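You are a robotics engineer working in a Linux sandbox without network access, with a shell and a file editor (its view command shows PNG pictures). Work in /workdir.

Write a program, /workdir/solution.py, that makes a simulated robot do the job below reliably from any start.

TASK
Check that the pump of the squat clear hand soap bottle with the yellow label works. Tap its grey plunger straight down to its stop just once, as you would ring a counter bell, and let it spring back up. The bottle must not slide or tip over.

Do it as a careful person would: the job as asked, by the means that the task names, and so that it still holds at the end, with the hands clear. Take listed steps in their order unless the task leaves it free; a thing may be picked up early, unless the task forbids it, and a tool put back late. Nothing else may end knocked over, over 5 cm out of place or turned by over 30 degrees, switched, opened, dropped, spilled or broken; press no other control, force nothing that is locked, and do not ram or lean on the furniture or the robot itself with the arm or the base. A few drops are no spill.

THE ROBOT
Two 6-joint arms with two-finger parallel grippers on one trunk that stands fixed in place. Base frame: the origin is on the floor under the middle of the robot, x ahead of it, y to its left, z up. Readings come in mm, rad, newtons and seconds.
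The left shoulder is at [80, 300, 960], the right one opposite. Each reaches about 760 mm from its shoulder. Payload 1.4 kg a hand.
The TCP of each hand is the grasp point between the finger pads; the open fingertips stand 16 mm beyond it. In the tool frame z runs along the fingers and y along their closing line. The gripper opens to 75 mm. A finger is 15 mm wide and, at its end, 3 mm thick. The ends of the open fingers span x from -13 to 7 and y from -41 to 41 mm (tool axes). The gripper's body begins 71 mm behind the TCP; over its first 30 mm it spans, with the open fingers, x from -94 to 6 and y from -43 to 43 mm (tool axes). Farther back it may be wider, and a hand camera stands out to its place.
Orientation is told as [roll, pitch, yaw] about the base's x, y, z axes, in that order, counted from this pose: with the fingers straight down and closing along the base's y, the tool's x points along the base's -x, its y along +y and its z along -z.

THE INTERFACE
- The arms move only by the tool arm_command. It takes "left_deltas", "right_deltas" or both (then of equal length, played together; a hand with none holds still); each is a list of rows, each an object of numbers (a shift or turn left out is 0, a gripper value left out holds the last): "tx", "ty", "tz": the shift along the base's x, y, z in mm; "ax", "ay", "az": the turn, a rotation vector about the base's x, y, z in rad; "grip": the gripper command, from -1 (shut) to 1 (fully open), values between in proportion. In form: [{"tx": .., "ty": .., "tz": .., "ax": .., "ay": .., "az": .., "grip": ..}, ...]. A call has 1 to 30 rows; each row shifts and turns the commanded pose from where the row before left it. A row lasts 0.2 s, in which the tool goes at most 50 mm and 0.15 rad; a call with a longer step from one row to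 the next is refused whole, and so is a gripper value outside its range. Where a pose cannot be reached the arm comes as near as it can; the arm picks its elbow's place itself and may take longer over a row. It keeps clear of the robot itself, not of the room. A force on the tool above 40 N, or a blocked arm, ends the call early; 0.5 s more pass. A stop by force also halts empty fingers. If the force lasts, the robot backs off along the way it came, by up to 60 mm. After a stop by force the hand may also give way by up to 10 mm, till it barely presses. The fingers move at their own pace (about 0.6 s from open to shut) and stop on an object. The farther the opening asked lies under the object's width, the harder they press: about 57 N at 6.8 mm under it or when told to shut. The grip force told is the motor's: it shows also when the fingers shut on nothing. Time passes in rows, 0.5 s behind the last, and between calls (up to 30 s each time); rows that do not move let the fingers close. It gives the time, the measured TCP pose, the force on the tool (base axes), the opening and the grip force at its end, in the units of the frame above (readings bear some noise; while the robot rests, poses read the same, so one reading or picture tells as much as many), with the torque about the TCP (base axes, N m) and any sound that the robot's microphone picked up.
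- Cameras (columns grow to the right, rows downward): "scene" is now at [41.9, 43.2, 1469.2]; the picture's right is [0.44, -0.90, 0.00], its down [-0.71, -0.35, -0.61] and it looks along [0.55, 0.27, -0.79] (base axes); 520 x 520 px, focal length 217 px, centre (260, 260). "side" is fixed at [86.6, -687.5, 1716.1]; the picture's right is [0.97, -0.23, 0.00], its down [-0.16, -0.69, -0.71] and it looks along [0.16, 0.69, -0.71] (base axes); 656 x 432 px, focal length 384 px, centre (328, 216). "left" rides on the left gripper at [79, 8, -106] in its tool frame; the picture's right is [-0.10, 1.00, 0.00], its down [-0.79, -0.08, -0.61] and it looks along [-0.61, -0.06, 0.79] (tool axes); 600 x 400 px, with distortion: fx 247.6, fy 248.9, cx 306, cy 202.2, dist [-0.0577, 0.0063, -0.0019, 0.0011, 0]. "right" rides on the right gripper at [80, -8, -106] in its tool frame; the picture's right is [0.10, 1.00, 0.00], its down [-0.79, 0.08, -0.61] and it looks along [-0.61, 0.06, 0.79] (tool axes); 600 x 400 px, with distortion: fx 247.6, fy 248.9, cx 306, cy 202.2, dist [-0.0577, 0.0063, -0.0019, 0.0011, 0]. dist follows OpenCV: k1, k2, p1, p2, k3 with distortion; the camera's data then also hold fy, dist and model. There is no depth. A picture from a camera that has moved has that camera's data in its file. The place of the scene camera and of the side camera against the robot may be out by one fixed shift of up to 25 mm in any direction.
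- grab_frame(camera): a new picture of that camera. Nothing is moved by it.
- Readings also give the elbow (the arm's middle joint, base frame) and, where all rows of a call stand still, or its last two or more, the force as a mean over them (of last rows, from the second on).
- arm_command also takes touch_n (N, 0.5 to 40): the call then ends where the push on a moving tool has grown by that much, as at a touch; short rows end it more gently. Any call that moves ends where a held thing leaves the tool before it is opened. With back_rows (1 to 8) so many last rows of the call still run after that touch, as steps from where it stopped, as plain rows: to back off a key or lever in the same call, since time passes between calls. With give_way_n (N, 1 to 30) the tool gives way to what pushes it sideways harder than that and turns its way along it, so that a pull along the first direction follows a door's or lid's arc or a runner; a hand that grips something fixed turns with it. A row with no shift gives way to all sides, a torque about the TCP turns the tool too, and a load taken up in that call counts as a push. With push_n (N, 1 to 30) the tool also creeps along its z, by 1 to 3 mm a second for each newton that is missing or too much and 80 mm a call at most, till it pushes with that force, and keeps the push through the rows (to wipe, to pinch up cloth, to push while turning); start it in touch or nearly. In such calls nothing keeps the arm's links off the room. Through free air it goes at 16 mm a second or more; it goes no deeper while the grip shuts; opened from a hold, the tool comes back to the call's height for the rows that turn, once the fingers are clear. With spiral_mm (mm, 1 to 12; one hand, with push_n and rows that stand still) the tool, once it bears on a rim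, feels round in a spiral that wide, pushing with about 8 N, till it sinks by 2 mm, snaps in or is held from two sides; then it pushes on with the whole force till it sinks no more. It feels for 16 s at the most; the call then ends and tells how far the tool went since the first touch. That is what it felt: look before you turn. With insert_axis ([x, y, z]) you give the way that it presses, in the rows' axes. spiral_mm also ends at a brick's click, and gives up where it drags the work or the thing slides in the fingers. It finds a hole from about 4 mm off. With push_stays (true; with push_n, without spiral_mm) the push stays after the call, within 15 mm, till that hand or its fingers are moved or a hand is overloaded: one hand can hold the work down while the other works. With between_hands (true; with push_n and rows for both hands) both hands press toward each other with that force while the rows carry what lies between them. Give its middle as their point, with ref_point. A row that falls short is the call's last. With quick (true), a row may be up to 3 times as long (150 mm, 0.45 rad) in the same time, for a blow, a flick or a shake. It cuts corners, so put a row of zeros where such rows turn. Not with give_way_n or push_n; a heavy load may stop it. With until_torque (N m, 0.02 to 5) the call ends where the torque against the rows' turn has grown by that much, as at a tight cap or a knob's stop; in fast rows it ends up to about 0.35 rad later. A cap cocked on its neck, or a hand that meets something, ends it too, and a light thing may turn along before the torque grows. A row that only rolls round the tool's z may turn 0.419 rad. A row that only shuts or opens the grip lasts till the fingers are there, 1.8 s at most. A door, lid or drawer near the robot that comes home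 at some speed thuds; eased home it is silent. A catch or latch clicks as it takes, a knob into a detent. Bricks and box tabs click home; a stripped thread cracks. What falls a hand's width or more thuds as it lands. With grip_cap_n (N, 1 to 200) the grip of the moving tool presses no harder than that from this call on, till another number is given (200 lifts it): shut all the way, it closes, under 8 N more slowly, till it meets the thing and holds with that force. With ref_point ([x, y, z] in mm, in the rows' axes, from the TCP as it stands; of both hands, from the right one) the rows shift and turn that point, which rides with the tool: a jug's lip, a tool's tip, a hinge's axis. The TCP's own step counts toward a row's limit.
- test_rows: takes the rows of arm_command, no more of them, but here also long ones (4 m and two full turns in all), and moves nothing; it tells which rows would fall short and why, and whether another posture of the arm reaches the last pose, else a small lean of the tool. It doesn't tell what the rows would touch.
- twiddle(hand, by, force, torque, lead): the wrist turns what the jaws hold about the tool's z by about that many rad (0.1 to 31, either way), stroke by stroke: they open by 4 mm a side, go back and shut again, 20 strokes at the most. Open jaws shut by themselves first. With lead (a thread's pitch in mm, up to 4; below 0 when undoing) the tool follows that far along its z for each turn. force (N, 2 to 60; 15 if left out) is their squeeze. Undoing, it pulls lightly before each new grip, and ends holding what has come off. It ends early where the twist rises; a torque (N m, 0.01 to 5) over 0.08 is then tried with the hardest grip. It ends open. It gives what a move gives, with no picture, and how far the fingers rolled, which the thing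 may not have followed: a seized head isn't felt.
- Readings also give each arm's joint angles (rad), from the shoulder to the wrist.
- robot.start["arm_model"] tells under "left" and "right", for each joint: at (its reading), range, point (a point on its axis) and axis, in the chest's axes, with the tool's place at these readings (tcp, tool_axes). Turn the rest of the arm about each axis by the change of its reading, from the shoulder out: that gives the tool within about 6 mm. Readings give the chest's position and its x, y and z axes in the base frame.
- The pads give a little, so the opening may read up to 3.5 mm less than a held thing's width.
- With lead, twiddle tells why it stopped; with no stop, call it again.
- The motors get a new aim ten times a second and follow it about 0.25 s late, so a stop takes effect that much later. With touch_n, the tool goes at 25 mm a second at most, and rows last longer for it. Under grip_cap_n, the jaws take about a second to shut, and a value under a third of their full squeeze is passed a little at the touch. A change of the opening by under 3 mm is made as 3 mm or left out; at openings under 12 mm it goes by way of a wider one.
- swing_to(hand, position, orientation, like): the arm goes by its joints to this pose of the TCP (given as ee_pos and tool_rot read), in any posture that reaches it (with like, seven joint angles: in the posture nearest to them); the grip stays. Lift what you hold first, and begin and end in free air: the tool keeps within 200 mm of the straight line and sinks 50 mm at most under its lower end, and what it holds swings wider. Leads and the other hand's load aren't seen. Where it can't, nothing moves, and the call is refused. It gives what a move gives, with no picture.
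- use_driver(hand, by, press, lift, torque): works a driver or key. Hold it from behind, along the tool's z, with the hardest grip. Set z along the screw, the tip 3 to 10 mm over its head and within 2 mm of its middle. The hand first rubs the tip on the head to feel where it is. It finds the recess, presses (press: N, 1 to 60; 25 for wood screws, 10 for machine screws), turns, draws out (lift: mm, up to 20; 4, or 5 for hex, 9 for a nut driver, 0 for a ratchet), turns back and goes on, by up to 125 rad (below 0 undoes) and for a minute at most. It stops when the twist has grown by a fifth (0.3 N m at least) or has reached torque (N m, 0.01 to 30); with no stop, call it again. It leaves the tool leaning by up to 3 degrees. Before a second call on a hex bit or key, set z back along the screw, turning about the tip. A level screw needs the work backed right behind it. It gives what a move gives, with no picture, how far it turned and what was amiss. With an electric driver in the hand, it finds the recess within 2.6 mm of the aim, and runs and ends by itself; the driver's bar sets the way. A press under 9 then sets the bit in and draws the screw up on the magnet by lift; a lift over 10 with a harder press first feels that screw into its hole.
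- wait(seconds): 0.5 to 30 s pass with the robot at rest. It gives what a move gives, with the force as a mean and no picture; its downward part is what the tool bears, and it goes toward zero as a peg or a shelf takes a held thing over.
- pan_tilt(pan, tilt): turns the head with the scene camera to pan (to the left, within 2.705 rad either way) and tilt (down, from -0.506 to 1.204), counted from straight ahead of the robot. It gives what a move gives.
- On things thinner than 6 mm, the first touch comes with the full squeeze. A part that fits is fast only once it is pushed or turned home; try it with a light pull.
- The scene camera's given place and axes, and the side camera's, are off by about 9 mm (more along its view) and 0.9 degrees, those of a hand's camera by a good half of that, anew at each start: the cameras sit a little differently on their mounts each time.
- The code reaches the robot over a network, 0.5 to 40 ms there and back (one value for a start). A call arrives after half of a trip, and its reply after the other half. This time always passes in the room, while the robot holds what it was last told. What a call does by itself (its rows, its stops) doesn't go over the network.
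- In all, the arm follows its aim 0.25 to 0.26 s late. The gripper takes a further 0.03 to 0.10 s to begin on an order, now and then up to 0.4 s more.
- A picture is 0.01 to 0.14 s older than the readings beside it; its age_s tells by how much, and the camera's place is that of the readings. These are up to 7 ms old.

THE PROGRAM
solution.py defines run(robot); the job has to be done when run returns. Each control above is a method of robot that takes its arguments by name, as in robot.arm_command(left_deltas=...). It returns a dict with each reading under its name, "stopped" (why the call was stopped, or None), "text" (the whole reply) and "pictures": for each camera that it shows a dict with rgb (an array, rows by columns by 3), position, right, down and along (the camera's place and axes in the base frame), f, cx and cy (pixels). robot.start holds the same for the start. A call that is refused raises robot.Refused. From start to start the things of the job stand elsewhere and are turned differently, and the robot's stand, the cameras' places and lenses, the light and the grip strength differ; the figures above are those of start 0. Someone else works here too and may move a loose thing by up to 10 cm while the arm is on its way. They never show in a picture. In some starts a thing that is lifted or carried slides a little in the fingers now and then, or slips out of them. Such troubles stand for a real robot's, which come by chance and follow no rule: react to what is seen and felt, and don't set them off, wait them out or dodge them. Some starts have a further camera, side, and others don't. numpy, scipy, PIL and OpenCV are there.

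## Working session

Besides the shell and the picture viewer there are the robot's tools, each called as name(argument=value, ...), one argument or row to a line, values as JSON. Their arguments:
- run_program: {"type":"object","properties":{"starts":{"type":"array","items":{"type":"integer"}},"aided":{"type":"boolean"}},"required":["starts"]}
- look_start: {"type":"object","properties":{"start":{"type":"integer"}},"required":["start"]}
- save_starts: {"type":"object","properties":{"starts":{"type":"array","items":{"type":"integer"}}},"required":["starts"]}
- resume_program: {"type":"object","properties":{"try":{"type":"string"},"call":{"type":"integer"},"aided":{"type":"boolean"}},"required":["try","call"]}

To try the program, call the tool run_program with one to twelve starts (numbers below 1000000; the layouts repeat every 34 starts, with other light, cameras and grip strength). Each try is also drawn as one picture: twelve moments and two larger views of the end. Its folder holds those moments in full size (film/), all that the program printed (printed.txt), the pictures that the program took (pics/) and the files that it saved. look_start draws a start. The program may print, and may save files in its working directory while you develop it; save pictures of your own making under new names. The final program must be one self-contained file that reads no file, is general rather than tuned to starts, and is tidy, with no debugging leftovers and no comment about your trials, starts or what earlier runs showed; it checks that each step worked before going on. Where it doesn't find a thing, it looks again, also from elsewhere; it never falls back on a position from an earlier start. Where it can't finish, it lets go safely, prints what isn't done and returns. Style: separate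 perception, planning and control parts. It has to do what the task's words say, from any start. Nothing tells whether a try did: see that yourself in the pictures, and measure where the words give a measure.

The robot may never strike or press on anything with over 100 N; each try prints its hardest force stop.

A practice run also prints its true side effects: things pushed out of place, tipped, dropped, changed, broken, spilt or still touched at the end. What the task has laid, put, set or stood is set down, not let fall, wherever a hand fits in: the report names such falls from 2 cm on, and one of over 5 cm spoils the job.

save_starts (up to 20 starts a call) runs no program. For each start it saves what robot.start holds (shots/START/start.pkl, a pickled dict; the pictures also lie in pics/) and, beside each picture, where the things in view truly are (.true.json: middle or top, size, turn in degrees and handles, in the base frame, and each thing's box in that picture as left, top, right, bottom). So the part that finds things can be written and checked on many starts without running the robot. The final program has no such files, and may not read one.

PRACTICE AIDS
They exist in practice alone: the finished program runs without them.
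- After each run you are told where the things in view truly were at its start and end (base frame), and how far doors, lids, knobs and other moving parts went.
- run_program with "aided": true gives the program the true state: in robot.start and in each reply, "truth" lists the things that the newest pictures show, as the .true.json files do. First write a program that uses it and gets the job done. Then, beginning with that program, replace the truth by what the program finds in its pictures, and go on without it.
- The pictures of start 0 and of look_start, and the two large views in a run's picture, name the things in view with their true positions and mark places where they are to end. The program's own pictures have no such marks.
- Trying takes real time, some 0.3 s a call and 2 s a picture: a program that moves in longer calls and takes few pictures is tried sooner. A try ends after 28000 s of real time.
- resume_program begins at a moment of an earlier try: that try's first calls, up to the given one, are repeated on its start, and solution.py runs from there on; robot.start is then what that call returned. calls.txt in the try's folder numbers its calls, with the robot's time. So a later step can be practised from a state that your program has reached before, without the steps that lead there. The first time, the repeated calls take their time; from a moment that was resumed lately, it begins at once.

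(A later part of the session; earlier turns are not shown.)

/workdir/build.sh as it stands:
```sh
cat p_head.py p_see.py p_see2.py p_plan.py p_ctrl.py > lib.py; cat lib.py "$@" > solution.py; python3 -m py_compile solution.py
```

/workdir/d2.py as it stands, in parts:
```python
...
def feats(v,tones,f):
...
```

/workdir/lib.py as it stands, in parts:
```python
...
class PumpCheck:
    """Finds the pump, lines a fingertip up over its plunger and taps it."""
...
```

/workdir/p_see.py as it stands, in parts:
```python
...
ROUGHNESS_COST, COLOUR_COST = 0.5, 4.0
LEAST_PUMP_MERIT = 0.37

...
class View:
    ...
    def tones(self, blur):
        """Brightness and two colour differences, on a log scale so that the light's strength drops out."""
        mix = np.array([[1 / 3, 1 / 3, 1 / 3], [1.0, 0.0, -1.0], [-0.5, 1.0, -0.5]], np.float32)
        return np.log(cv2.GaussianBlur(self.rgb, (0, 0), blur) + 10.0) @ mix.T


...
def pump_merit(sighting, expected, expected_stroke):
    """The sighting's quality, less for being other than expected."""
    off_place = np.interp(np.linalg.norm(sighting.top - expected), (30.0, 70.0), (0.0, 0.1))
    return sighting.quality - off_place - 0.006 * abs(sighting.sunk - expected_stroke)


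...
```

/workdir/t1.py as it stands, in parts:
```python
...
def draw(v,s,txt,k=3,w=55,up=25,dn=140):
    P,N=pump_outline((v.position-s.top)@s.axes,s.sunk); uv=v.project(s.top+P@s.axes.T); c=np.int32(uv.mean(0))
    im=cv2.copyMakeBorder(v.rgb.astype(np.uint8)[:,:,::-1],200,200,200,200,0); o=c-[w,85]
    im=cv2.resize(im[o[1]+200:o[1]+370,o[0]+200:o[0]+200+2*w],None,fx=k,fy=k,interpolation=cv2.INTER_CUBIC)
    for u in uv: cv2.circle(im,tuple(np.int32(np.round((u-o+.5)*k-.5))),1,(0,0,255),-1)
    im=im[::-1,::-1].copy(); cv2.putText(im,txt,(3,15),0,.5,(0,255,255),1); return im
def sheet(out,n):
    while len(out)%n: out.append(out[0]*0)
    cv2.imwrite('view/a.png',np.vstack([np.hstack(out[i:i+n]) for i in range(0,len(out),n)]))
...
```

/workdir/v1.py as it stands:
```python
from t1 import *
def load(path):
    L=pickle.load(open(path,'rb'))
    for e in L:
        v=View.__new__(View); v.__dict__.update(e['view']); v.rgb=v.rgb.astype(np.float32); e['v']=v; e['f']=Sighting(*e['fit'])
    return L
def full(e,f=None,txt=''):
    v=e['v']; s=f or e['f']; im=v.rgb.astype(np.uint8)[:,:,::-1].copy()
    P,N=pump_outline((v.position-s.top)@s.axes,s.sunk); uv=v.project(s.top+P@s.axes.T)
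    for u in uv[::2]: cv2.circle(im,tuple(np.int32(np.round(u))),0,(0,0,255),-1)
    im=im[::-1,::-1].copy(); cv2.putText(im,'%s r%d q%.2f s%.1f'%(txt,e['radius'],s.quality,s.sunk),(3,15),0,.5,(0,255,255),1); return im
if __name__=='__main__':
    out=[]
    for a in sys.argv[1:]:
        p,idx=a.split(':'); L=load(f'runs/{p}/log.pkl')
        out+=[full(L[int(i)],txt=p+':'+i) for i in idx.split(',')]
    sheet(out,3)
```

run_program(
  starts=[68,69,70,73,77,86,108,83],
  aided=true,
)

```text
start 68: the program ran to its end; ended at 45 s after 37 calls; force stops 0; side effects: none; picture: runs/022_start68/film.png
truly, at the start (base frame, mm): grey hand soap pump middle [380.0, 193.0, 1074.0], slid to -0.0 (shut 0.0, open 12.0); hand soap bottle middle [378.0, 192.0, 980.0], turned 113.0 degrees; odds drawer middle [507.0, 174.0, 748.0], slid to 0.0 (shut 0.0, open 400.0); utensil drawer middle [507.0, -373.0, 748.0], slid to 0.0 (shut 0.0, open 400.0)
truly, at the end (base frame, mm): grey hand soap pump middle [380.0, 193.0, 1074.0], slid to -0.0 (shut 0.0, open 12.0); hand soap bottle middle [378.0, 192.0, 980.0], turned 113.0 degrees; odds drawer middle [507.0, 174.0, 748.0], slid to 0.0 (shut 0.0, open 400.0)
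truly, parts that move: grey hand soap pump slides from 0 (shut) to 12 (open) mm: -0 at the start, -0 to 12 on the way, -0 at the end; odds drawer slides from 0 (shut) to 400 (open) mm: 0 at the start, 0 to 0 on the way, 0 at the end; utensil drawer slides from 0 (shut) to 400 (open) mm: 0 at the start, 0 to 0 on the way, 0 at the end
The plunger went down to its stop.
It sprang back up, and the bottle stands where it stood.
GUESS[ 312  107 1084] | r160 q0.83[ 386  182 1066] | r160 q0.71[ 386  185 1071] | r30 q0.65[-51   2   9] | r30 q0.66[-2 -1 11] | r30 q0.69[ 1 -1  9] | HIT r hd108 n4 d15.1 xy[0.8 0.6] Fz10 | up 1.00s | r20 q0.65 s13.4[  5   2 -10] | r40 q0.66 s0.6[-47  -6  10]

start 69: the program ran to its end; ended at 43 s after 41 calls; force stops 0; side effects: none; picture: runs/022_start69/film.png
truly, at the start (base frame, mm): grey hand soap pump middle [500.0, 87.0, 1074.0], slid to -0.0 (shut 0.0, open 12.0); hand soap bottle middle [499.0, 85.0, 980.0], turned 165.0 degrees; odds drawer middle [507.0, 174.0, 748.0], slid to 0.0 (shut 0.0, open 400.0); utensil drawer middle [507.0, -373.0, 748.0], slid to 0.0 (shut 0.0, open 400.0)
truly, at the end (base frame, mm): grey hand soap pump middle [500.0, 87.0, 1074.0], slid to -0.0 (shut 0.0, open 12.0); hand soap bottle middle [499.0, 85.0, 980.0], turned 165.0 degrees; odds drawer middle [507.0, 174.0, 748.0], slid to 0.0 (shut 0.0, open 400.0)
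truly, parts that move: grey hand soap pump slides from 0 (shut) to 12 (open) mm: -0 at the start, -0 to 12 on the way, -0 at the end; odds drawer slides from 0 (shut) to 400 (open) mm: 0 at the start, 0 to 0 on the way, 0 at the end; utensil drawer slides from 0 (shut) to 400 (open) mm: 0 at the start, 0 to 0 on the way, 0 at the end
The plunger went down to its stop.
It sprang back up, and the bottle stands where it stood.
GUESS[ 511  -38 1084] | r160 q0.72[ 496   89 1095] | r160 q0.77[ 498   90 1096] | r30 q0.56[-54  -1  21] | r30 q0.66[-2  4 12] | r30 q0.52[2 0 9] | HIT r hd-2 n4 d15.9 xy[-2.5  0.3] Fz8 | up 0.90s | r20 q0.52 s11.9[ -1  -2 -11] | r40 q0.67 s0.0[-49   0   9]

start 70: the program ran to its end; ended at 39 s after 43 calls; force stops 0; side effects: none; picture: runs/022_start70/film.png
truly, at the start (base frame, mm): grey hand soap pump middle [498.0, -20.0, 1074.0], slid to -0.0 (shut 0.0, open 12.0); hand soap bottle middle [499.0, -18.0, 980.0], turned -37.0 degrees; utensil drawer middle [657.0, -323.0, 748.0], slid to 0.0 (shut 0.0, open 400.0); odds drawer middle [657.0, 224.0, 748.0], slid to 0.0 (shut 0.0, open 400.0)
truly, at the end (base frame, mm): grey hand soap pump middle [498.0, -20.0, 1074.0], slid to -0.0 (shut 0.0, open 12.0); hand soap bottle middle [499.0, -18.0, 980.0], turned -37.0 degrees; odds drawer middle [657.0, 224.0, 748.0], slid to 0.0 (shut 0.0, open 400.0)
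truly, parts that move: grey hand soap pump slides from 0 (shut) to 12 (open) mm: -0 at the start, -0 to 12 on the way, -0 at the end; utensil drawer slides from 0 (shut) to 400 (open) mm: 0 at the start, 0 to 0 on the way, 0 at the end; odds drawer slides from 0 (shut) to 400 (open) mm: 0 at the start, 0 to 0 on the way, 0 at the end
The plunger went down to its stop.
It sprang back up, and the bottle stands where it stood.
GUESS[ 552 -113 1084] | r160 q0.58[ 501  -28 1071] | r160 q0.58[ 502  -26 1075] | r30 q0.58[-52  -8  13] | r30 q0.52[-1  0  9] | HIT r hd-20 n4 d13.4 xy[-0.3  2.4] Fz12 | up 1.10s | r20 q0.51 s11.6[ -5  -2 -11] | r40 q0.48 s0.1[-49   6  13]

start 73: the program ran to its end; ended at 33 s after 30 calls; force stops 0; side effects: none; picture: runs/022_start73/film.png
truly, at the start (base frame, mm): grey hand soap pump middle [516.0, -136.0, 1074.0], slid to -0.0 (shut 0.0, open 12.0); hand soap bottle middle [514.0, -136.0, 980.0], turned 98.0 degrees; utensil drawer middle [557.0, -373.0, 748.0], slid to 0.0 (shut 0.0, open 400.0); odds drawer middle [557.0, 174.0, 748.0], slid to 0.0 (shut 0.0, open 400.0)
truly, at the end (base frame, mm): grey hand soap pump middle [516.0, -136.0, 1074.0], slid to -0.0 (shut 0.0, open 12.0); hand soap bottle middle [514.0, -136.0, 980.0], turned 98.0 degrees; odds drawer middle [557.0, 174.0, 748.0], slid to 0.0 (shut 0.0, open 400.0)
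truly, parts that move: grey hand soap pump slides from 0 (shut) to 12 (open) mm: -0 at the start, -0 to 12 on the way, -0 at the end; utensil drawer slides from 0 (shut) to 400 (open) mm: 0 at the start, 0 to 0 on the way, 0 at the end; odds drawer slides from 0 (shut) to 400 (open) mm: 0 at the start, 0 to 0 on the way, 0 at the end
The plunger went down to its stop.
It sprang back up, and the bottle stands where it stood.
GUESS[ 567  -41 1084] | r160 q0.61[ 512 -132 1092] | r160 q0.74[ 516 -137 1096] | r30 q0.57[-46  -1  24] | r30 q0.67[ 2  1 12] | HIT r hd-28 n4 d13.9 xy[-1.7  2.9] Fz11 | up 0.90s | r20 q0.59 s12.6[  1   1 -11] | r40 q0.58 s0.4[-47   5  14]

start 77: the program ran to its end; ended at 38 s after 41 calls; force stops 0; side effects: none; picture: runs/022_start77/film.png
truly, at the start (base frame, mm): grey hand soap pump middle [542.0, -162.0, 1074.0], slid to -0.0 (shut 0.0, open 12.0); hand soap bottle middle [541.0, -160.0, 980.0], turned 19.0 degrees; utensil drawer middle [557.0, -373.0, 748.0], slid to 0.0 (shut 0.0, open 400.0); odds drawer middle [557.0, 174.0, 748.0], slid to 0.0 (shut 0.0, open 400.0)
truly, at the end (base frame, mm): grey hand soap pump middle [542.0, -162.0, 1074.0], slid to -0.0 (shut 0.0, open 12.0); hand soap bottle middle [541.0, -160.0, 980.0], turned 19.0 degrees; odds drawer middle [557.0, 174.0, 748.0], slid to 0.0 (shut 0.0, open 400.0)
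truly, parts that move: grey hand soap pump slides from 0 (shut) to 12 (open) mm: -0 at the start, -0 to 12 on the way, -0 at the end; utensil drawer slides from 0 (shut) to 400 (open) mm: 0 at the start, 0 to 0 on the way, 0 at the end; odds drawer slides from 0 (shut) to 400 (open) mm: 0 at the start, 0 to 0 on the way, 0 at the end
The plunger went down to its stop.
It sprang back up, and the bottle stands where it stood.
GUESS[ 589  -87 1084] | r160 q0.63[ 535 -155 1082] | r160 q0.78[ 541 -158 1085] | r30 q0.57[-58  -4  20] | r30 q0.52[-2  3 10] | r30 q0.58[1 0 7] | HIT r hd-32 n4 d14.6 xy[-0.6  1.3] Fz12 | up 0.90s | r20 q0.60 s13.5[  4   1 -11] | r40 q0.60 s1.0[-45   4  16]

start 86: the program ran to its end; ended at 48 s after 45 calls; force stops 0; side effects: none; picture: runs/022_start86/film.png
truly, at the start (base frame, mm): grey hand soap pump middle [506.0, 162.0, 1074.0], slid to -0.0 (shut 0.0, open 12.0); hand soap bottle middle [506.0, 165.0, 980.0], turned 5.0 degrees; utensil drawer middle [557.0, -373.0, 748.0], slid to 0.0 (shut 0.0, open 400.0); odds drawer middle [557.0, 174.0, 748.0], slid to 0.0 (shut 0.0, open 400.0)
truly, at the end (base frame, mm): grey hand soap pump middle [506.0, 162.0, 1074.0], slid to -0.0 (shut 0.0, open 12.0); hand soap bottle middle [506.0, 165.0, 980.0], turned 5.0 degrees
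truly, parts that move: grey hand soap pump slides from 0 (shut) to 12 (open) mm: -0 at the start, -0 to 12 on the way, -0 at the end; utensil drawer slides from 0 (shut) to 400 (open) mm: 0 at the start, 0 to 0 on the way, 0 at the end; odds drawer slides from 0 (shut) to 400 (open) mm: 0 at the start, 0 to 0 on the way, 0 at the end
The plunger went down to its stop.
It sprang back up, and the bottle stands where it stood.
GUESS[ 421  196 1084] | r160 q0.73[ 504  156 1072] | r160 q0.62[ 509  166 1075] | r30 q0.54[-56   3  18] | r30 q0.62[ 0 -2  9] | r30 q0.54[ 2 -1  9] | HIT l hd31 n4 d13.5 xy[ 1.1 -1. ] Fz12 | up 1.00s | r20 q0.63 s12.4[  2   0 -11] | r40 q0.56 s0.8[-47  -4  15]

start 108: the program ran to its end; ended at 39 s after 39 calls; force stops 0; side effects: none; picture: runs/022_start108/film.png
truly, at the start (base frame, mm): grey hand soap pump middle [643.0, 19.0, 1074.0], slid to -0.0 (shut 0.0, open 12.0); hand soap bottle middle [645.0, 20.0, 980.0], turned -76.0 degrees; odds drawer middle [507.0, 174.0, 748.0], slid to 0.0 (shut 0.0, open 400.0); utensil drawer middle [507.0, -373.0, 748.0], slid to 0.0 (shut 0.0, open 400.0)
truly, at the end (base frame, mm): grey hand soap pump middle [643.0, 19.0, 1074.0], slid to -0.0 (shut 0.0, open 12.0); hand soap bottle middle [645.0, 20.0, 980.0], turned -76.0 degrees; utensil drawer middle [507.0, -373.0, 748.0], slid to 0.0 (shut 0.0, open 400.0)
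truly, parts that move: grey hand soap pump slides from 0 (shut) to 12 (open) mm: -0 at the start, -0 to 12 on the way, -0 at the end; odds drawer slides from 0 (shut) to 400 (open) mm: 0 at the start, 0 to 0 on the way, 0 at the end; utensil drawer slides from 0 (shut) to 400 (open) mm: 0 at the start, 0 to 0 on the way, 0 at the end
The plunger went down to its stop.
It sprang back up, and the bottle stands where it stood.
GUESS[ 562   43 1084] | r160 q0.61[ 644   22 1081] | r160 q0.51[ 643   23 1082] | r30 q0.49[-55   7  18] | r30 q0.57[-1 -2 11] | r30 q0.44[ 1 -1 12] | HIT l hd16 n4 d14.8 xy[ 0.4 -1.7] Fz8 | up 1.00s | r20 q0.48 s12.3[ 3 -2 -9] | r40 q0.56 s0.1[-50   0   8]

start 83: the program ran to its end; ended at 42 s after 47 calls; force stops 0; side effects: none; picture: runs/022_start83/film.png
truly, at the start (base frame, mm): grey hand soap pump middle [621.0, 92.0, 1074.0], slid to -0.0 (shut 0.0, open 12.0); hand soap bottle middle [621.0, 90.0, 980.0], turned -171.0 degrees; odds drawer middle [507.0, 174.0, 748.0], slid to 0.0 (shut 0.0, open 400.0); utensil drawer middle [507.0, -373.0, 748.0], slid to 0.0 (shut 0.0, open 400.0)
truly, at the end (base frame, mm): grey hand soap pump middle [621.0, 92.0, 1074.0], slid to -0.0 (shut 0.0, open 12.0); hand soap bottle middle [621.0, 90.0, 980.0], turned -171.0 degrees; utensil drawer middle [507.0, -373.0, 748.0], slid to 0.0 (shut 0.0, open 400.0)
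truly, parts that move: grey hand soap pump slides from 0 (shut) to 12 (open) mm: -0 at the start, -0 to 12 on the way, -0 at the end; odds drawer slides from 0 (shut) to 400 (open) mm: 0 at the start, 0 to 0 on the way, 0 at the end; utensil drawer slides from 0 (shut) to 400 (open) mm: 0 at the start, 0 to 0 on the way, 0 at the end
The plunger went down to its stop.
It sprang back up, and the bottle stands where it stood.
GUESS[ 611  198 1084] | r160 q0.67[ 624   89 1090] | r160 q0.67[ 622   89 1089] | r30 q0.52[-43   3  21] | r30 q0.67[-9 -2  5] | r30 q0.54[ 1  0 10] | HIT l hd31 n4 d14.4 xy[-1.3 -1.4] Fz12 | up 0.90s | r20 q0.65 s12.6[  0   1 -11] | r40 q0.56 s0.6[-45  -1  11]
```

```bash
cd /workdir && cat > f2.py <<'EOF'

_look=PumpCheck.look; N=[0]
def look(self):
    ok=_look(self); N[0]+=1
    if ok and N[0]==1:
        rng=np.random.default_rng(int(self.robot.start['pictures']['scene']['rgb'].sum())%99991); a=rng.uniform(-2.0,2.0)+self.approach.heading
        d=rng.uniform(35,100)*np.array([np.cos(a),np.sin(a),0]); self.top=self.top+d; OUT.append('SHIFT%s'%np.round(d))
    return ok
PumpCheck.look=look
EOF
sh build.sh hook.py f2.py
```

```text
(no output)
```

run_program(
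  starts=[102,103,104,107,111,120,115,116],
  aided=true,
)

```text
start 102: the program ran to its end; ended at 56 s after 46 calls; force stops 0; side effects: none; picture: runs/023_start102/film.png
truly, at the start (base frame, mm): grey hand soap pump middle [380.0, 193.0, 1074.0], slid to -0.0 (shut 0.0, open 12.0); hand soap bottle middle [378.0, 192.0, 980.0], turned 113.0 degrees; odds drawer middle [507.0, 174.0, 748.0], slid to 0.0 (shut 0.0, open 400.0); utensil drawer middle [507.0, -373.0, 748.0], slid to 0.0 (shut 0.0, open 400.0)
truly, at the end (base frame, mm): grey hand soap pump middle [380.0, 193.0, 1074.0], slid to -0.0 (shut 0.0, open 12.0); hand soap bottle middle [378.0, 192.0, 980.0], turned 112.0 degrees; odds drawer middle [507.0, 174.0, 748.0], slid to 0.0 (shut 0.0, open 400.0)
truly, parts that move: grey hand soap pump slides from 0 (shut) to 12 (open) mm: -0 at the start, -0 to 12 on the way, -0 at the end; odds drawer slides from 0 (shut) to 400 (open) mm: 0 at the start, 0 to 0 on the way, 0 at the end; utensil drawer slides from 0 (shut) to 400 (open) mm: 0 at the start, 0 to 0 on the way, 0 at the end
The plunger went down to its stop.
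It sprang back up, and the bottle stands where it stood.
r160 q0.81[ 382  179 1074] | SHIFT[41. 61.  0.] | r30 q0.00[-75  -5  38] | r160 q0.77[ 382  180 1074] | r160 q0.77[ 383  181 1072] | r30 q0.57[-53   5  11] | r30 q0.56[-2 -2 11] | r30 q0.60[ 2 -1 11] | HIT r hd108 n4 d14.7 xy[ 1.3 -0.8] Fz8 | up 1.00s | r20 q0.49 s13.4[  5   2 -11] | r40 q0.56 s0.6[-48  -6   9]

start 103: the program ran to its end; ended at 42 s after 40 calls; force stops 0; side effects: none; picture: runs/023_start103/film.png
truly, at the start (base frame, mm): grey hand soap pump middle [500.0, 87.0, 1074.0], slid to -0.0 (shut 0.0, open 12.0); hand soap bottle middle [499.0, 85.0, 980.0], turned 165.0 degrees; odds drawer middle [507.0, 174.0, 748.0], slid to 0.0 (shut 0.0, open 400.0); utensil drawer middle [507.0, -373.0, 748.0], slid to 0.0 (shut 0.0, open 400.0)
truly, at the end (base frame, mm): grey hand soap pump middle [500.0, 87.0, 1074.0], slid to -0.0 (shut 0.0, open 12.0); hand soap bottle middle [499.0, 85.0, 980.0], turned 165.0 degrees; utensil drawer middle [507.0, -373.0, 748.0], slid to 0.0 (shut 0.0, open 400.0)
truly, parts that move: grey hand soap pump slides from 0 (shut) to 12 (open) mm: -0 at the start, -0 to 12 on the way, -0 at the end; odds drawer slides from 0 (shut) to 400 (open) mm: 0 at the start, 0 to 0 on the way, 0 at the end; utensil drawer slides from 0 (shut) to 400 (open) mm: 0 at the start, 0 to 0 on the way, 0 at the end
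The plunger went down to its stop.
It sprang back up, and the bottle stands where it stood.
r160 q0.62[ 497   76 1094] | SHIFT[ 37. -46.   0.] | r30 q0.33[-65 -25  10] | r160 q0.71[ 497   79 1094] | r160 q0.57[ 495   76 1095] | r30 q0.52[-48  -2  30] | r30 q0.53[-9 -2 10] | r30 q0.52[ 0 -1  8] | HIT l hd21 n4 d14.7 xy[-2.   0.1] Fz13 | up 1.00s | r20 q0.56 s12.3[  1   2 -10] | r40 q0.51 s0.9[-48  -1  15]

start 104: the program ran to its end; ended at 34 s after 38 calls; force stops 0; side effects: none; picture: runs/023_start104/film.png
truly, at the start (base frame, mm): grey hand soap pump middle [498.0, -20.0, 1074.0], slid to -0.0 (shut 0.0, open 12.0); hand soap bottle middle [499.0, -18.0, 980.0], turned -37.0 degrees; utensil drawer middle [657.0, -323.0, 748.0], slid to 0.0 (shut 0.0, open 400.0); odds drawer middle [657.0, 224.0, 748.0], slid to 0.0 (shut 0.0, open 400.0)
truly, at the end (base frame, mm): grey hand soap pump middle [498.0, -20.0, 1074.0], slid to -0.0 (shut 0.0, open 12.0); hand soap bottle middle [499.0, -18.0, 980.0], turned -37.0 degrees; odds drawer middle [657.0, 224.0, 748.0], slid to 0.0 (shut 0.0, open 400.0)
truly, parts that move: grey hand soap pump slides from 0 (shut) to 12 (open) mm: -0 at the start, -0 to 12 on the way, -0 at the end; utensil drawer slides from 0 (shut) to 400 (open) mm: 0 at the start, 0 to 0 on the way, 0 at the end; odds drawer slides from 0 (shut) to 400 (open) mm: 0 at the start, 0 to 0 on the way, 0 at the end
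The plunger went down to its stop.
It sprang back up, and the bottle stands where it stood.
r160 q0.75[ 504  -25 1075] | SHIFT[ 23. -27.   0.] | r30 q0.71[-21 -22  18] | r30 q0.65[ 0 -1  5] | r30 q0.64[ 0  1 11] | HIT r hd-20 n4 d13.0 xy[-0.2  2.5] Fz12 | up 1.10s | r20 q0.61 s11.6[ -4  -2 -11] | r40 q0.71 s-0.0[-49   3  11]

start 107: the program ran to its end; ended at 52 s after 53 calls; force stops 0; side effects: none; picture: runs/023_start107/film.png
truly, at the start (base frame, mm): grey hand soap pump middle [516.0, -136.0, 1074.0], slid to -0.0 (shut 0.0, open 12.0); hand soap bottle middle [514.0, -136.0, 980.0], turned 98.0 degrees; utensil drawer middle [557.0, -373.0, 748.0], slid to 0.0 (shut 0.0, open 400.0); odds drawer middle [557.0, 174.0, 748.0], slid to 0.0 (shut 0.0, open 400.0)
truly, at the end (base frame, mm): grey hand soap pump middle [516.0, -136.0, 1074.0], slid to -0.0 (shut 0.0, open 12.0); hand soap bottle middle [514.0, -136.0, 980.0], turned 98.0 degrees; odds drawer middle [557.0, 174.0, 748.0], slid to 0.0 (shut 0.0, open 400.0)
truly, parts that move: grey hand soap pump slides from 0 (shut) to 12 (open) mm: -0 at the start, -0 to 12 on the way, -0 at the end; utensil drawer slides from 0 (shut) to 400 (open) mm: 0 at the start, 0 to 0 on the way, 0 at the end; odds drawer slides from 0 (shut) to 400 (open) mm: 0 at the start, 0 to 0 on the way, 0 at the end
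The plunger went down to its stop.
It sprang back up, and the bottle stands where it stood.
r160 q0.69[ 514 -138 1096] | SHIFT[78. 48.  0.] | r30 q0.27[-55 -11   5] | r160 q0.26[ 595   45 1145] | r160 q0.62[ 512 -138 1096] | r30 q0.46[-44  -2  24] | r30 q0.53[-3  0 12] | r30 q0.55[1 0 9] | HIT r hd-28 n4 d13.9 xy[-0.3  2.9] Fz12 | up 1.00s | r20 q0.59 s11.3[ -3   1 -11] | r40 q0.48 s0.3[-45   5  13]

start 111: the program ran to its end; ended at 48 s after 52 calls; force stops 0; side effects: none; picture: runs/023_start111/film.png
truly, at the start (base frame, mm): grey hand soap pump middle [542.0, -162.0, 1074.0], slid to -0.0 (shut 0.0, open 12.0); hand soap bottle middle [541.0, -160.0, 980.0], turned 19.0 degrees; utensil drawer middle [557.0, -373.0, 748.0], slid to 0.0 (shut 0.0, open 400.0); odds drawer middle [557.0, 174.0, 748.0], slid to 0.0 (shut 0.0, open 400.0)
truly, at the end (base frame, mm): grey hand soap pump middle [542.0, -162.0, 1074.0], slid to -0.0 (shut 0.0, open 12.0); hand soap bottle middle [541.0, -160.0, 980.0], turned 19.0 degrees; odds drawer middle [557.0, 174.0, 748.0], slid to 0.0 (shut 0.0, open 400.0)
truly, parts that move: grey hand soap pump slides from 0 (shut) to 12 (open) mm: -0 at the start, -0 to 12 on the way, -0 at the end; utensil drawer slides from 0 (shut) to 400 (open) mm: 0 at the start, 0 to 0 on the way, 0 at the end; odds drawer slides from 0 (shut) to 400 (open) mm: 0 at the start, 0 to 0 on the way, 0 at the end
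The plunger went down to its stop.
It sprang back up, and the bottle stands where it stood.
r160 q0.64[ 539 -158 1086] | SHIFT[  6. -84.   0.] | r30 q0.18[-61 -14  55] | r160 q0.78[ 545 -159 1091] | r160 q0.73[ 540 -157 1084] | r30 q0.60[-59  -4  22] | r30 q0.66[-2  3  6] | r30 q0.59[ 0  0 10] | HIT r hd-31 n4 d15.0 xy[-2.1  2. ] Fz12 | up 1.20s | r20 q0.50 s12.9[  0   0 -11] | r40 q0.66 s0.6[-46   4  16]

start 120: the program ran to its end; ended at 41 s after 39 calls; force stops 0; side effects: none; picture: runs/023_start120/film.png
truly, at the start (base frame, mm): grey hand soap pump middle [506.0, 162.0, 1074.0], slid to -0.0 (shut 0.0, open 12.0); hand soap bottle middle [506.0, 165.0, 980.0], turned 5.0 degrees; utensil drawer middle [557.0, -373.0, 748.0], slid to 0.0 (shut 0.0, open 400.0); odds drawer middle [557.0, 174.0, 748.0], slid to 0.0 (shut 0.0, open 400.0)
truly, at the end (base frame, mm): grey hand soap pump middle [506.0, 163.0, 1074.0], slid to -0.0 (shut 0.0, open 12.0); hand soap bottle middle [506.0, 165.0, 980.0], turned 5.0 degrees; utensil drawer middle [557.0, -373.0, 748.0], slid to 0.0 (shut 0.0, open 400.0)
truly, parts that move: grey hand soap pump slides from 0 (shut) to 12 (open) mm: -0 at the start, -0 to 12 on the way, -0 at the end; utensil drawer slides from 0 (shut) to 400 (open) mm: 0 at the start, 0 to 0 on the way, 0 at the end; odds drawer slides from 0 (shut) to 400 (open) mm: 0 at the start, 0 to 0 on the way, 0 at the end
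The plunger went down to its stop.
It sprang back up, and the bottle stands where it stood.
r160 q0.72[ 507  166 1075] | SHIFT[-20.  58.   0.] | r30 q0.21[-39  -2 -12] | r160 q0.75[ 506  166 1074] | r160 q0.79[ 506  165 1075] | r30 q0.65[-58   4  19] | r30 q0.71[0 0 8] | HIT l hd31 n4 d12.9 xy[-2.4  1.1] Fz13 | up 1.00s | r20 q0.69 s12.7[ -1   3 -10] | r40 q0.67 s0.6[-48  -4  15]

start 115: the program ran to its end; ended at 45 s after 46 calls; force stops 0; side effects: none; picture: runs/023_start115/film.png
truly, at the start (base frame, mm): grey hand soap pump middle [476.0, 79.0, 1074.0], slid to -0.0 (shut 0.0, open 12.0); hand soap bottle middle [474.0, 77.0, 980.0], turned 142.0 degrees; odds drawer middle [507.0, 174.0, 748.0], slid to 0.0 (shut 0.0, open 400.0); utensil drawer middle [507.0, -373.0, 748.0], slid to 0.0 (shut 0.0, open 400.0)
truly, at the end (base frame, mm): grey hand soap pump middle [476.0, 79.0, 1074.0], slid to -0.0 (shut 0.0, open 12.0); hand soap bottle middle [474.0, 77.0, 980.0], turned 143.0 degrees; utensil drawer middle [507.0, -373.0, 748.0], slid to 0.0 (shut 0.0, open 400.0)
truly, parts that move: grey hand soap pump slides from 0 (shut) to 12 (open) mm: -0 at the start, -0 to 12 on the way, -0 at the end; odds drawer slides from 0 (shut) to 400 (open) mm: 0 at the start, 0 to 0 on the way, 0 at the end; utensil drawer slides from 0 (shut) to 400 (open) mm: 0 at the start, 0 to 0 on the way, 0 at the end
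The plunger went down to its stop.
It sprang back up, and the bottle stands where it stood.
r160 q0.51[ 470   70 1091] | SHIFT[ 73. -23.   0.] | r30 q0.26[-66 -31  14] | r160 q0.68[ 473   72 1090] | r160 q0.57[ 473   69 1089] | r30 q0.48[-53  -2  26] | r30 q0.46[ 0 -3  7] | r30 q0.51[4 1 9] | HIT l hd19 n4 d14.1 xy[-0.5  0.2] Fz12 | up 1.10s | r20 q0.44 s12.4[ -2   1 -11] | r40 q0.42 s1.0[-49   1  16]

start 116: the program ran to its end; ended at 52 s after 48 calls; force stops 0; side effects: none; picture: runs/023_start116/film.png
truly, at the start (base frame, mm): grey hand soap pump middle [615.0, -7.0, 1074.0], slid to -0.0 (shut 0.0, open 12.0); hand soap bottle middle [615.0, -9.0, 980.0], turned 173.0 degrees; odds drawer middle [507.0, 174.0, 748.0], slid to 0.0 (shut 0.0, open 400.0); utensil drawer middle [507.0, -373.0, 748.0], slid to 0.0 (shut 0.0, open 400.0)
truly, at the end (base frame, mm): grey hand soap pump middle [615.0, -7.0, 1074.0], slid to -0.0 (shut 0.0, open 12.0); hand soap bottle middle [615.0, -9.0, 980.0], turned 172.0 degrees; odds drawer middle [507.0, 174.0, 748.0], slid to 0.0 (shut 0.0, open 400.0)
truly, parts that move: grey hand soap pump slides from 0 (shut) to 12 (open) mm: -0 at the start, -0 to 12 on the way, -0 at the end; odds drawer slides from 0 (shut) to 400 (open) mm: 0 at the start, 0 to 0 on the way, 0 at the end; utensil drawer slides from 0 (shut) to 400 (open) mm: 0 at the start, 0 to 0 on the way, 0 at the end
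The plunger went down to its stop.
It sprang back up, and the bottle stands where it stood.
r160 q0.76[ 615   -9 1085] | SHIFT[ -2. -68.   0.] | r30 q0.28[-33   9  11] | r160 q0.74[ 613  -11 1085] | r160 q0.79[ 614   -9 1086] | r30 q0.62[-57  -4  23] | r30 q0.65[-1  3  9] | r30 q0.65[ 0  0 10] | HIT r hd-20 n4 d15.8 xy[-1.1  2.1] Fz8 | up 1.10s | r20 q0.64 s10.8[ -6  -2 -11] | r40 q0.64 s-0.0[-50   0  12]
```

```bash
cd /workdir && cat > d5.py <<'EOF'
from v1 import *
exec(open('d2.py').read().split("names=")[0].split("def inside")[1].join(["def inside",""]))
np.set_printoptions(precision=3)
out=[]
for a in sys.argv[1:]:
    p,idx=a.split(':'); L=load(f'runs/{p}/log.pkl')
    for i in idx.split(','):
        e=L[int(i)]; v=e['v']; x=feats(v,v.tones(.7),e['f']); print(p,i,'q on rough c1w',np.array(x)[[0,1,4,10]]); out.append(draw(v,e['f'],p[4:]+':'+i))
sheet(out,6)
EOF
python3 d5.py 023_start115:0,4,5,6,7,8 022_start108:1,2,4 021_start108:0,2 023_start107:4
```

```text
023_start115 0 q on rough c1w [0.508 0.632 0.025 0.026]
023_start115 4 q on rough c1w [0.479 0.586 0.043 0.02 ]
023_start115 5 q on rough c1w [0.462 0.589 0.05  0.023]
023_start115 6 q on rough c1w [0.505 0.607 0.045 0.023]
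023_start115 7 q on rough c1w [0.443 0.569 0.05  0.024]
023_start115 8 q on rough c1w [0.423 0.574 0.043 0.026]
022_start108 1 q on rough c1w [0.509 0.707 0.07  0.046]
022_start108 2 q on rough c1w [0.492 0.663 0.075 0.032]
022_start108 4 q on rough c1w [0.439 0.645 0.116 0.035]
021_start108 0 q on rough c1w [0.496 0.736 0.09  0.047]
021_start108 2 q on rough c1w [0.443 0.613 0.08  0.035]
023_start107 4 q on rough c1w [0.461 0.568 0.058 0.016]
```

View /workdir/view/a.png

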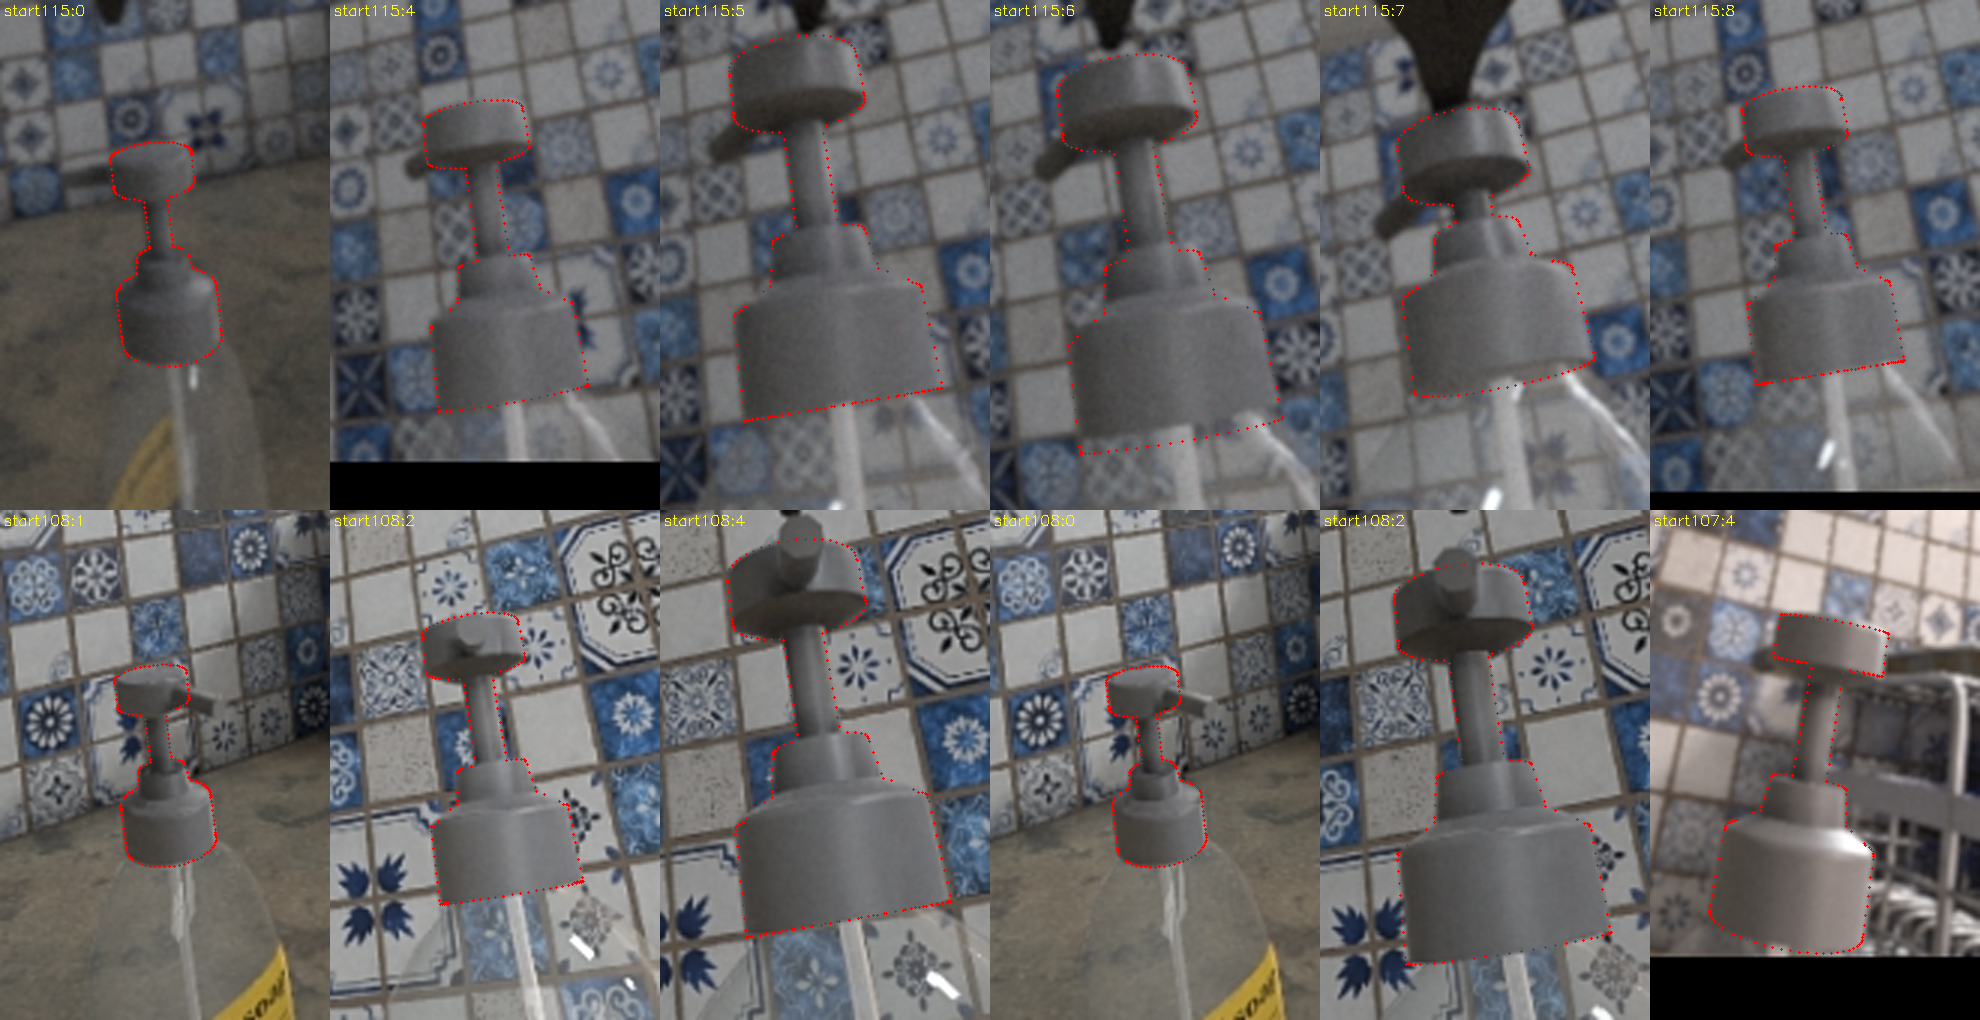

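```bash
cd /workdir && sed -i 's/LEAST_PUMP_MERIT = 0.37/LEAST_PUMP_MERIT = 0.31/; s/(30.0, 70.0), (0.0, 0.1))/(10.0, 70.0), (0.0, 0.16))/' p_see.py && cat > f3.py <<'EOF'

def best_spots(views,least): return []
_guesses=PumpCheck.guesses
def guesses(self):
    for g in _guesses(self):
        OUT.append('GUESS%s'%np.round(g).astype(int)); yield g
PumpCheck.guesses=guesses
EOF
sh build.sh hook.py f3.py
```

```text
(no output)
```

run_program(
  starts=[136,145,244,144,151],
  aided=true,
)

```text
start 136: the program ran to its end; ended at 47 s after 38 calls; force stops 0; side effects: none; picture: runs/024_start136/film.png
truly, at the start (base frame, mm): grey hand soap pump middle [380.0, 193.0, 1074.0], slid to -0.0 (shut 0.0, open 12.0); hand soap bottle middle [378.0, 192.0, 980.0], turned 113.0 degrees; odds drawer middle [507.0, 174.0, 748.0], slid to 0.0 (shut 0.0, open 400.0); utensil drawer middle [507.0, -373.0, 748.0], slid to 0.0 (shut 0.0, open 400.0)
truly, at the end (base frame, mm): grey hand soap pump middle [380.0, 193.0, 1074.0], slid to -0.0 (shut 0.0, open 12.0); hand soap bottle middle [378.0, 192.0, 980.0], turned 113.0 degrees
truly, parts that move: grey hand soap pump slides from 0 (shut) to 12 (open) mm: -0 at the start, -0 to -0 on the way, -0 at the end; odds drawer slides from 0 (shut) to 400 (open) mm: 0 at the start, 0 to 0 on the way, 0 at the end; utensil drawer slides from 0 (shut) to 400 (open) mm: 0 at the start, 0 to 0 on the way, 0 at the end
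Not done: the pump was not found within reach, so it was not tapped
GUESS[ 470  130 1084] | r160 q0.41[ 380  191 1084] | GUESS[ 470 -130 1084] | r160 q0.22[ 337 -191 1054] | GUESS[ 630  130 1084] | r160 q0.36[ 745  235 1124] | GUESS[ 630 -130 1084] | r160 q0.38[ 748 -200 1071]

start 145: the program ran to its end; ended at 60 s after 75 calls; force stops 0; side effects: none; picture: runs/024_start145/film.png
truly, at the start (base frame, mm): grey hand soap pump middle [542.0, -162.0, 1074.0], slid to -0.0 (shut 0.0, open 12.0); hand soap bottle middle [541.0, -160.0, 980.0], turned 19.0 degrees; utensil drawer middle [557.0, -373.0, 748.0], slid to 0.0 (shut 0.0, open 400.0); odds drawer middle [557.0, 174.0, 748.0], slid to 0.0 (shut 0.0, open 400.0)
truly, at the end (base frame, mm): grey hand soap pump middle [542.0, -162.0, 1074.0], slid to -0.0 (shut 0.0, open 12.0); hand soap bottle middle [541.0, -160.0, 980.0], turned 19.0 degrees
truly, parts that move: grey hand soap pump slides from 0 (shut) to 12 (open) mm: -0 at the start, -0 to 12 on the way, -0 at the end; utensil drawer slides from 0 (shut) to 400 (open) mm: 0 at the start, 0 to 0 on the way, 0 at the end; odds drawer slides from 0 (shut) to 400 (open) mm: 0 at the start, 0 to 0 on the way, 0 at the end
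The plunger went down to its stop.
It sprang back up, and the bottle stands where it stood.
GUESS[ 470  130 1084] | r160 q0.19[ 500  254 1136] | GUESS[ 470 -130 1084] | r160 q0.63[ 539 -161 1080] | r160 q0.73[ 541 -160 1085] | r30 q0.53[-57  -5  22] | r30 q0.65[1 3 4] | r30 q0.65[-2  0 12] | r30 q0.53[ 2 -1 12] | HIT r hd-32 n4 d14.1 xy[0.7 1. ] Fz10 | up 1.00s | r20 q0.59 s12.8[  3   3 -10] | r40 q0.58 s0.3[-47   3  16]

start 244: the program ran to its end; ended at 60 s after 65 calls; force stops 0; side effects: none; picture: runs/024_start244/film.png
truly, at the start (base frame, mm): grey hand soap pump middle [643.0, 19.0, 1074.0], slid to -0.0 (shut 0.0, open 12.0); hand soap bottle middle [645.0, 20.0, 980.0], turned -76.0 degrees; odds drawer middle [507.0, 174.0, 748.0], slid to 0.0 (shut 0.0, open 400.0); utensil drawer middle [507.0, -373.0, 748.0], slid to 0.0 (shut 0.0, open 400.0)
truly, at the end (base frame, mm): grey hand soap pump middle [643.0, 19.0, 1074.0], slid to -0.0 (shut 0.0, open 12.0); hand soap bottle middle [645.0, 20.0, 980.0], turned -76.0 degrees; utensil drawer middle [507.0, -373.0, 748.0], slid to 0.0 (shut 0.0, open 400.0)
truly, parts that move: grey hand soap pump slides from 0 (shut) to 12 (open) mm: -0 at the start, -0 to 11.9 on the way, -0 at the end; odds drawer slides from 0 (shut) to 400 (open) mm: 0 at the start, 0 to 0 on the way, 0 at the end; utensil drawer slides from 0 (shut) to 400 (open) mm: 0 at the start, 0 to 0 on the way, 0 at the end
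The plunger went down to its stop.
It sprang back up, and the bottle stands where it stood.
GUESS[ 470  130 1084] | r160 q0.00[ 405  246 1136] | GUESS[ 470 -130 1084] | r160 q0.20[ 352 -110 1089] | GUESS[ 630  130 1084] | r160 q0.64[ 650   23 1084] | r160 q0.50[ 644   22 1082] | r30 q0.47[-57   6  18] | r30 q0.54[ 0 -3 10] | r30 q0.56[2 0 9] | HIT l hd23 n4 d14.3 xy[ 1.1 -2.6] Fz8 | up 1.10s | r20 q0.59 s11.7[  2  -1 -11] | r40 q0.50 s0.1[-50  -3   8]

start 144: the program ran to its end; ended at 46 s after 52 calls; force stops 0; side effects: none; picture: runs/024_start144/film.png
truly, at the start (base frame, mm): grey hand soap pump middle [464.0, -98.0, 1074.0], slid to -0.0 (shut 0.0, open 12.0); hand soap bottle middle [465.0, -96.0, 980.0], turned -16.0 degrees; odds drawer middle [507.0, 174.0, 748.0], slid to 0.0 (shut 0.0, open 400.0); utensil drawer middle [507.0, -373.0, 748.0], slid to 0.0 (shut 0.0, open 400.0)
truly, at the end (base frame, mm): grey hand soap pump middle [464.0, -98.0, 1074.0], slid to -0.0 (shut 0.0, open 12.0); hand soap bottle middle [465.0, -96.0, 980.0], turned -16.0 degrees; utensil drawer middle [507.0, -373.0, 748.0], slid to 0.0 (shut 0.0, open 400.0)
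truly, parts that move: grey hand soap pump slides from 0 (shut) to 12 (open) mm: -0 at the start, -0 to 12 on the way, -0 at the end; odds drawer slides from 0 (shut) to 400 (open) mm: 0 at the start, 0 to 0 on the way, 0 at the end; utensil drawer slides from 0 (shut) to 400 (open) mm: 0 at the start, 0 to 0 on the way, 0 at the end
The plunger went down to its stop.
It sprang back up, and the bottle stands where it stood.
GUESS[ 470  130 1084] | r160 q0.00[ 455  263 1139] | GUESS[ 470 -130 1084] | r160 q0.66[ 468  -90 1081] | r30 q0.57[-52   3  14] | r30 q0.59[ 0  0 10] | HIT l hd8 n4 d14.1 xy[ 1.1 -5. ] Fz11 | up 1.00s | r20 q0.66 s12.7[  4  -3 -10] | r40 q0.66 s0.1[-51  -6   7]

start 151: the program ran to its end; ended at 48 s after 61 calls; force stops 0; side effects: none; picture: runs/024_start151/film.png
truly, at the start (base frame, mm): grey hand soap pump middle [621.0, 92.0, 1074.0], slid to -0.0 (shut 0.0, open 12.0); hand soap bottle middle [621.0, 90.0, 980.0], turned -171.0 degrees; odds drawer middle [507.0, 174.0, 748.0], slid to 0.0 (shut 0.0, open 400.0); utensil drawer middle [507.0, -373.0, 748.0], slid to 0.0 (shut 0.0, open 400.0)
truly, at the end (base frame, mm): grey hand soap pump middle [621.0, 93.0, 1074.0], slid to -0.0 (shut 0.0, open 12.0); hand soap bottle middle [621.0, 90.0, 980.0], turned -171.0 degrees; utensil drawer middle [507.0, -373.0, 748.0], slid to 0.0 (shut 0.0, open 400.0)
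truly, parts that move: grey hand soap pump slides from 0 (shut) to 12 (open) mm: -0 at the start, -0 to 12 on the way, -0 at the end; odds drawer slides from 0 (shut) to 400 (open) mm: 0 at the start, 0 to 0 on the way, 0 at the end; utensil drawer slides from 0 (shut) to 400 (open) mm: 0 at the start, 0 to 0 on the way, 0 at the end
The plunger went down to its stop.
It sprang back up, and the bottle stands where it stood.
GUESS[ 470  130 1084] | r160 q0.61[ 621   89 1088] | r160 q0.68[ 622   91 1090] | r30 q0.66[-44   3  22] | r30 q0.63[-7 -2 12] | r30 q0.71[ 1  1 13] | HIT l hd32 n4 d14.9 xy[-0.6 -2.4] Fz11 | up 1.00s | r20 q0.63 s12.6[  1   1 -10] | r40 q0.63 s0.6[-48  -3  10]
```

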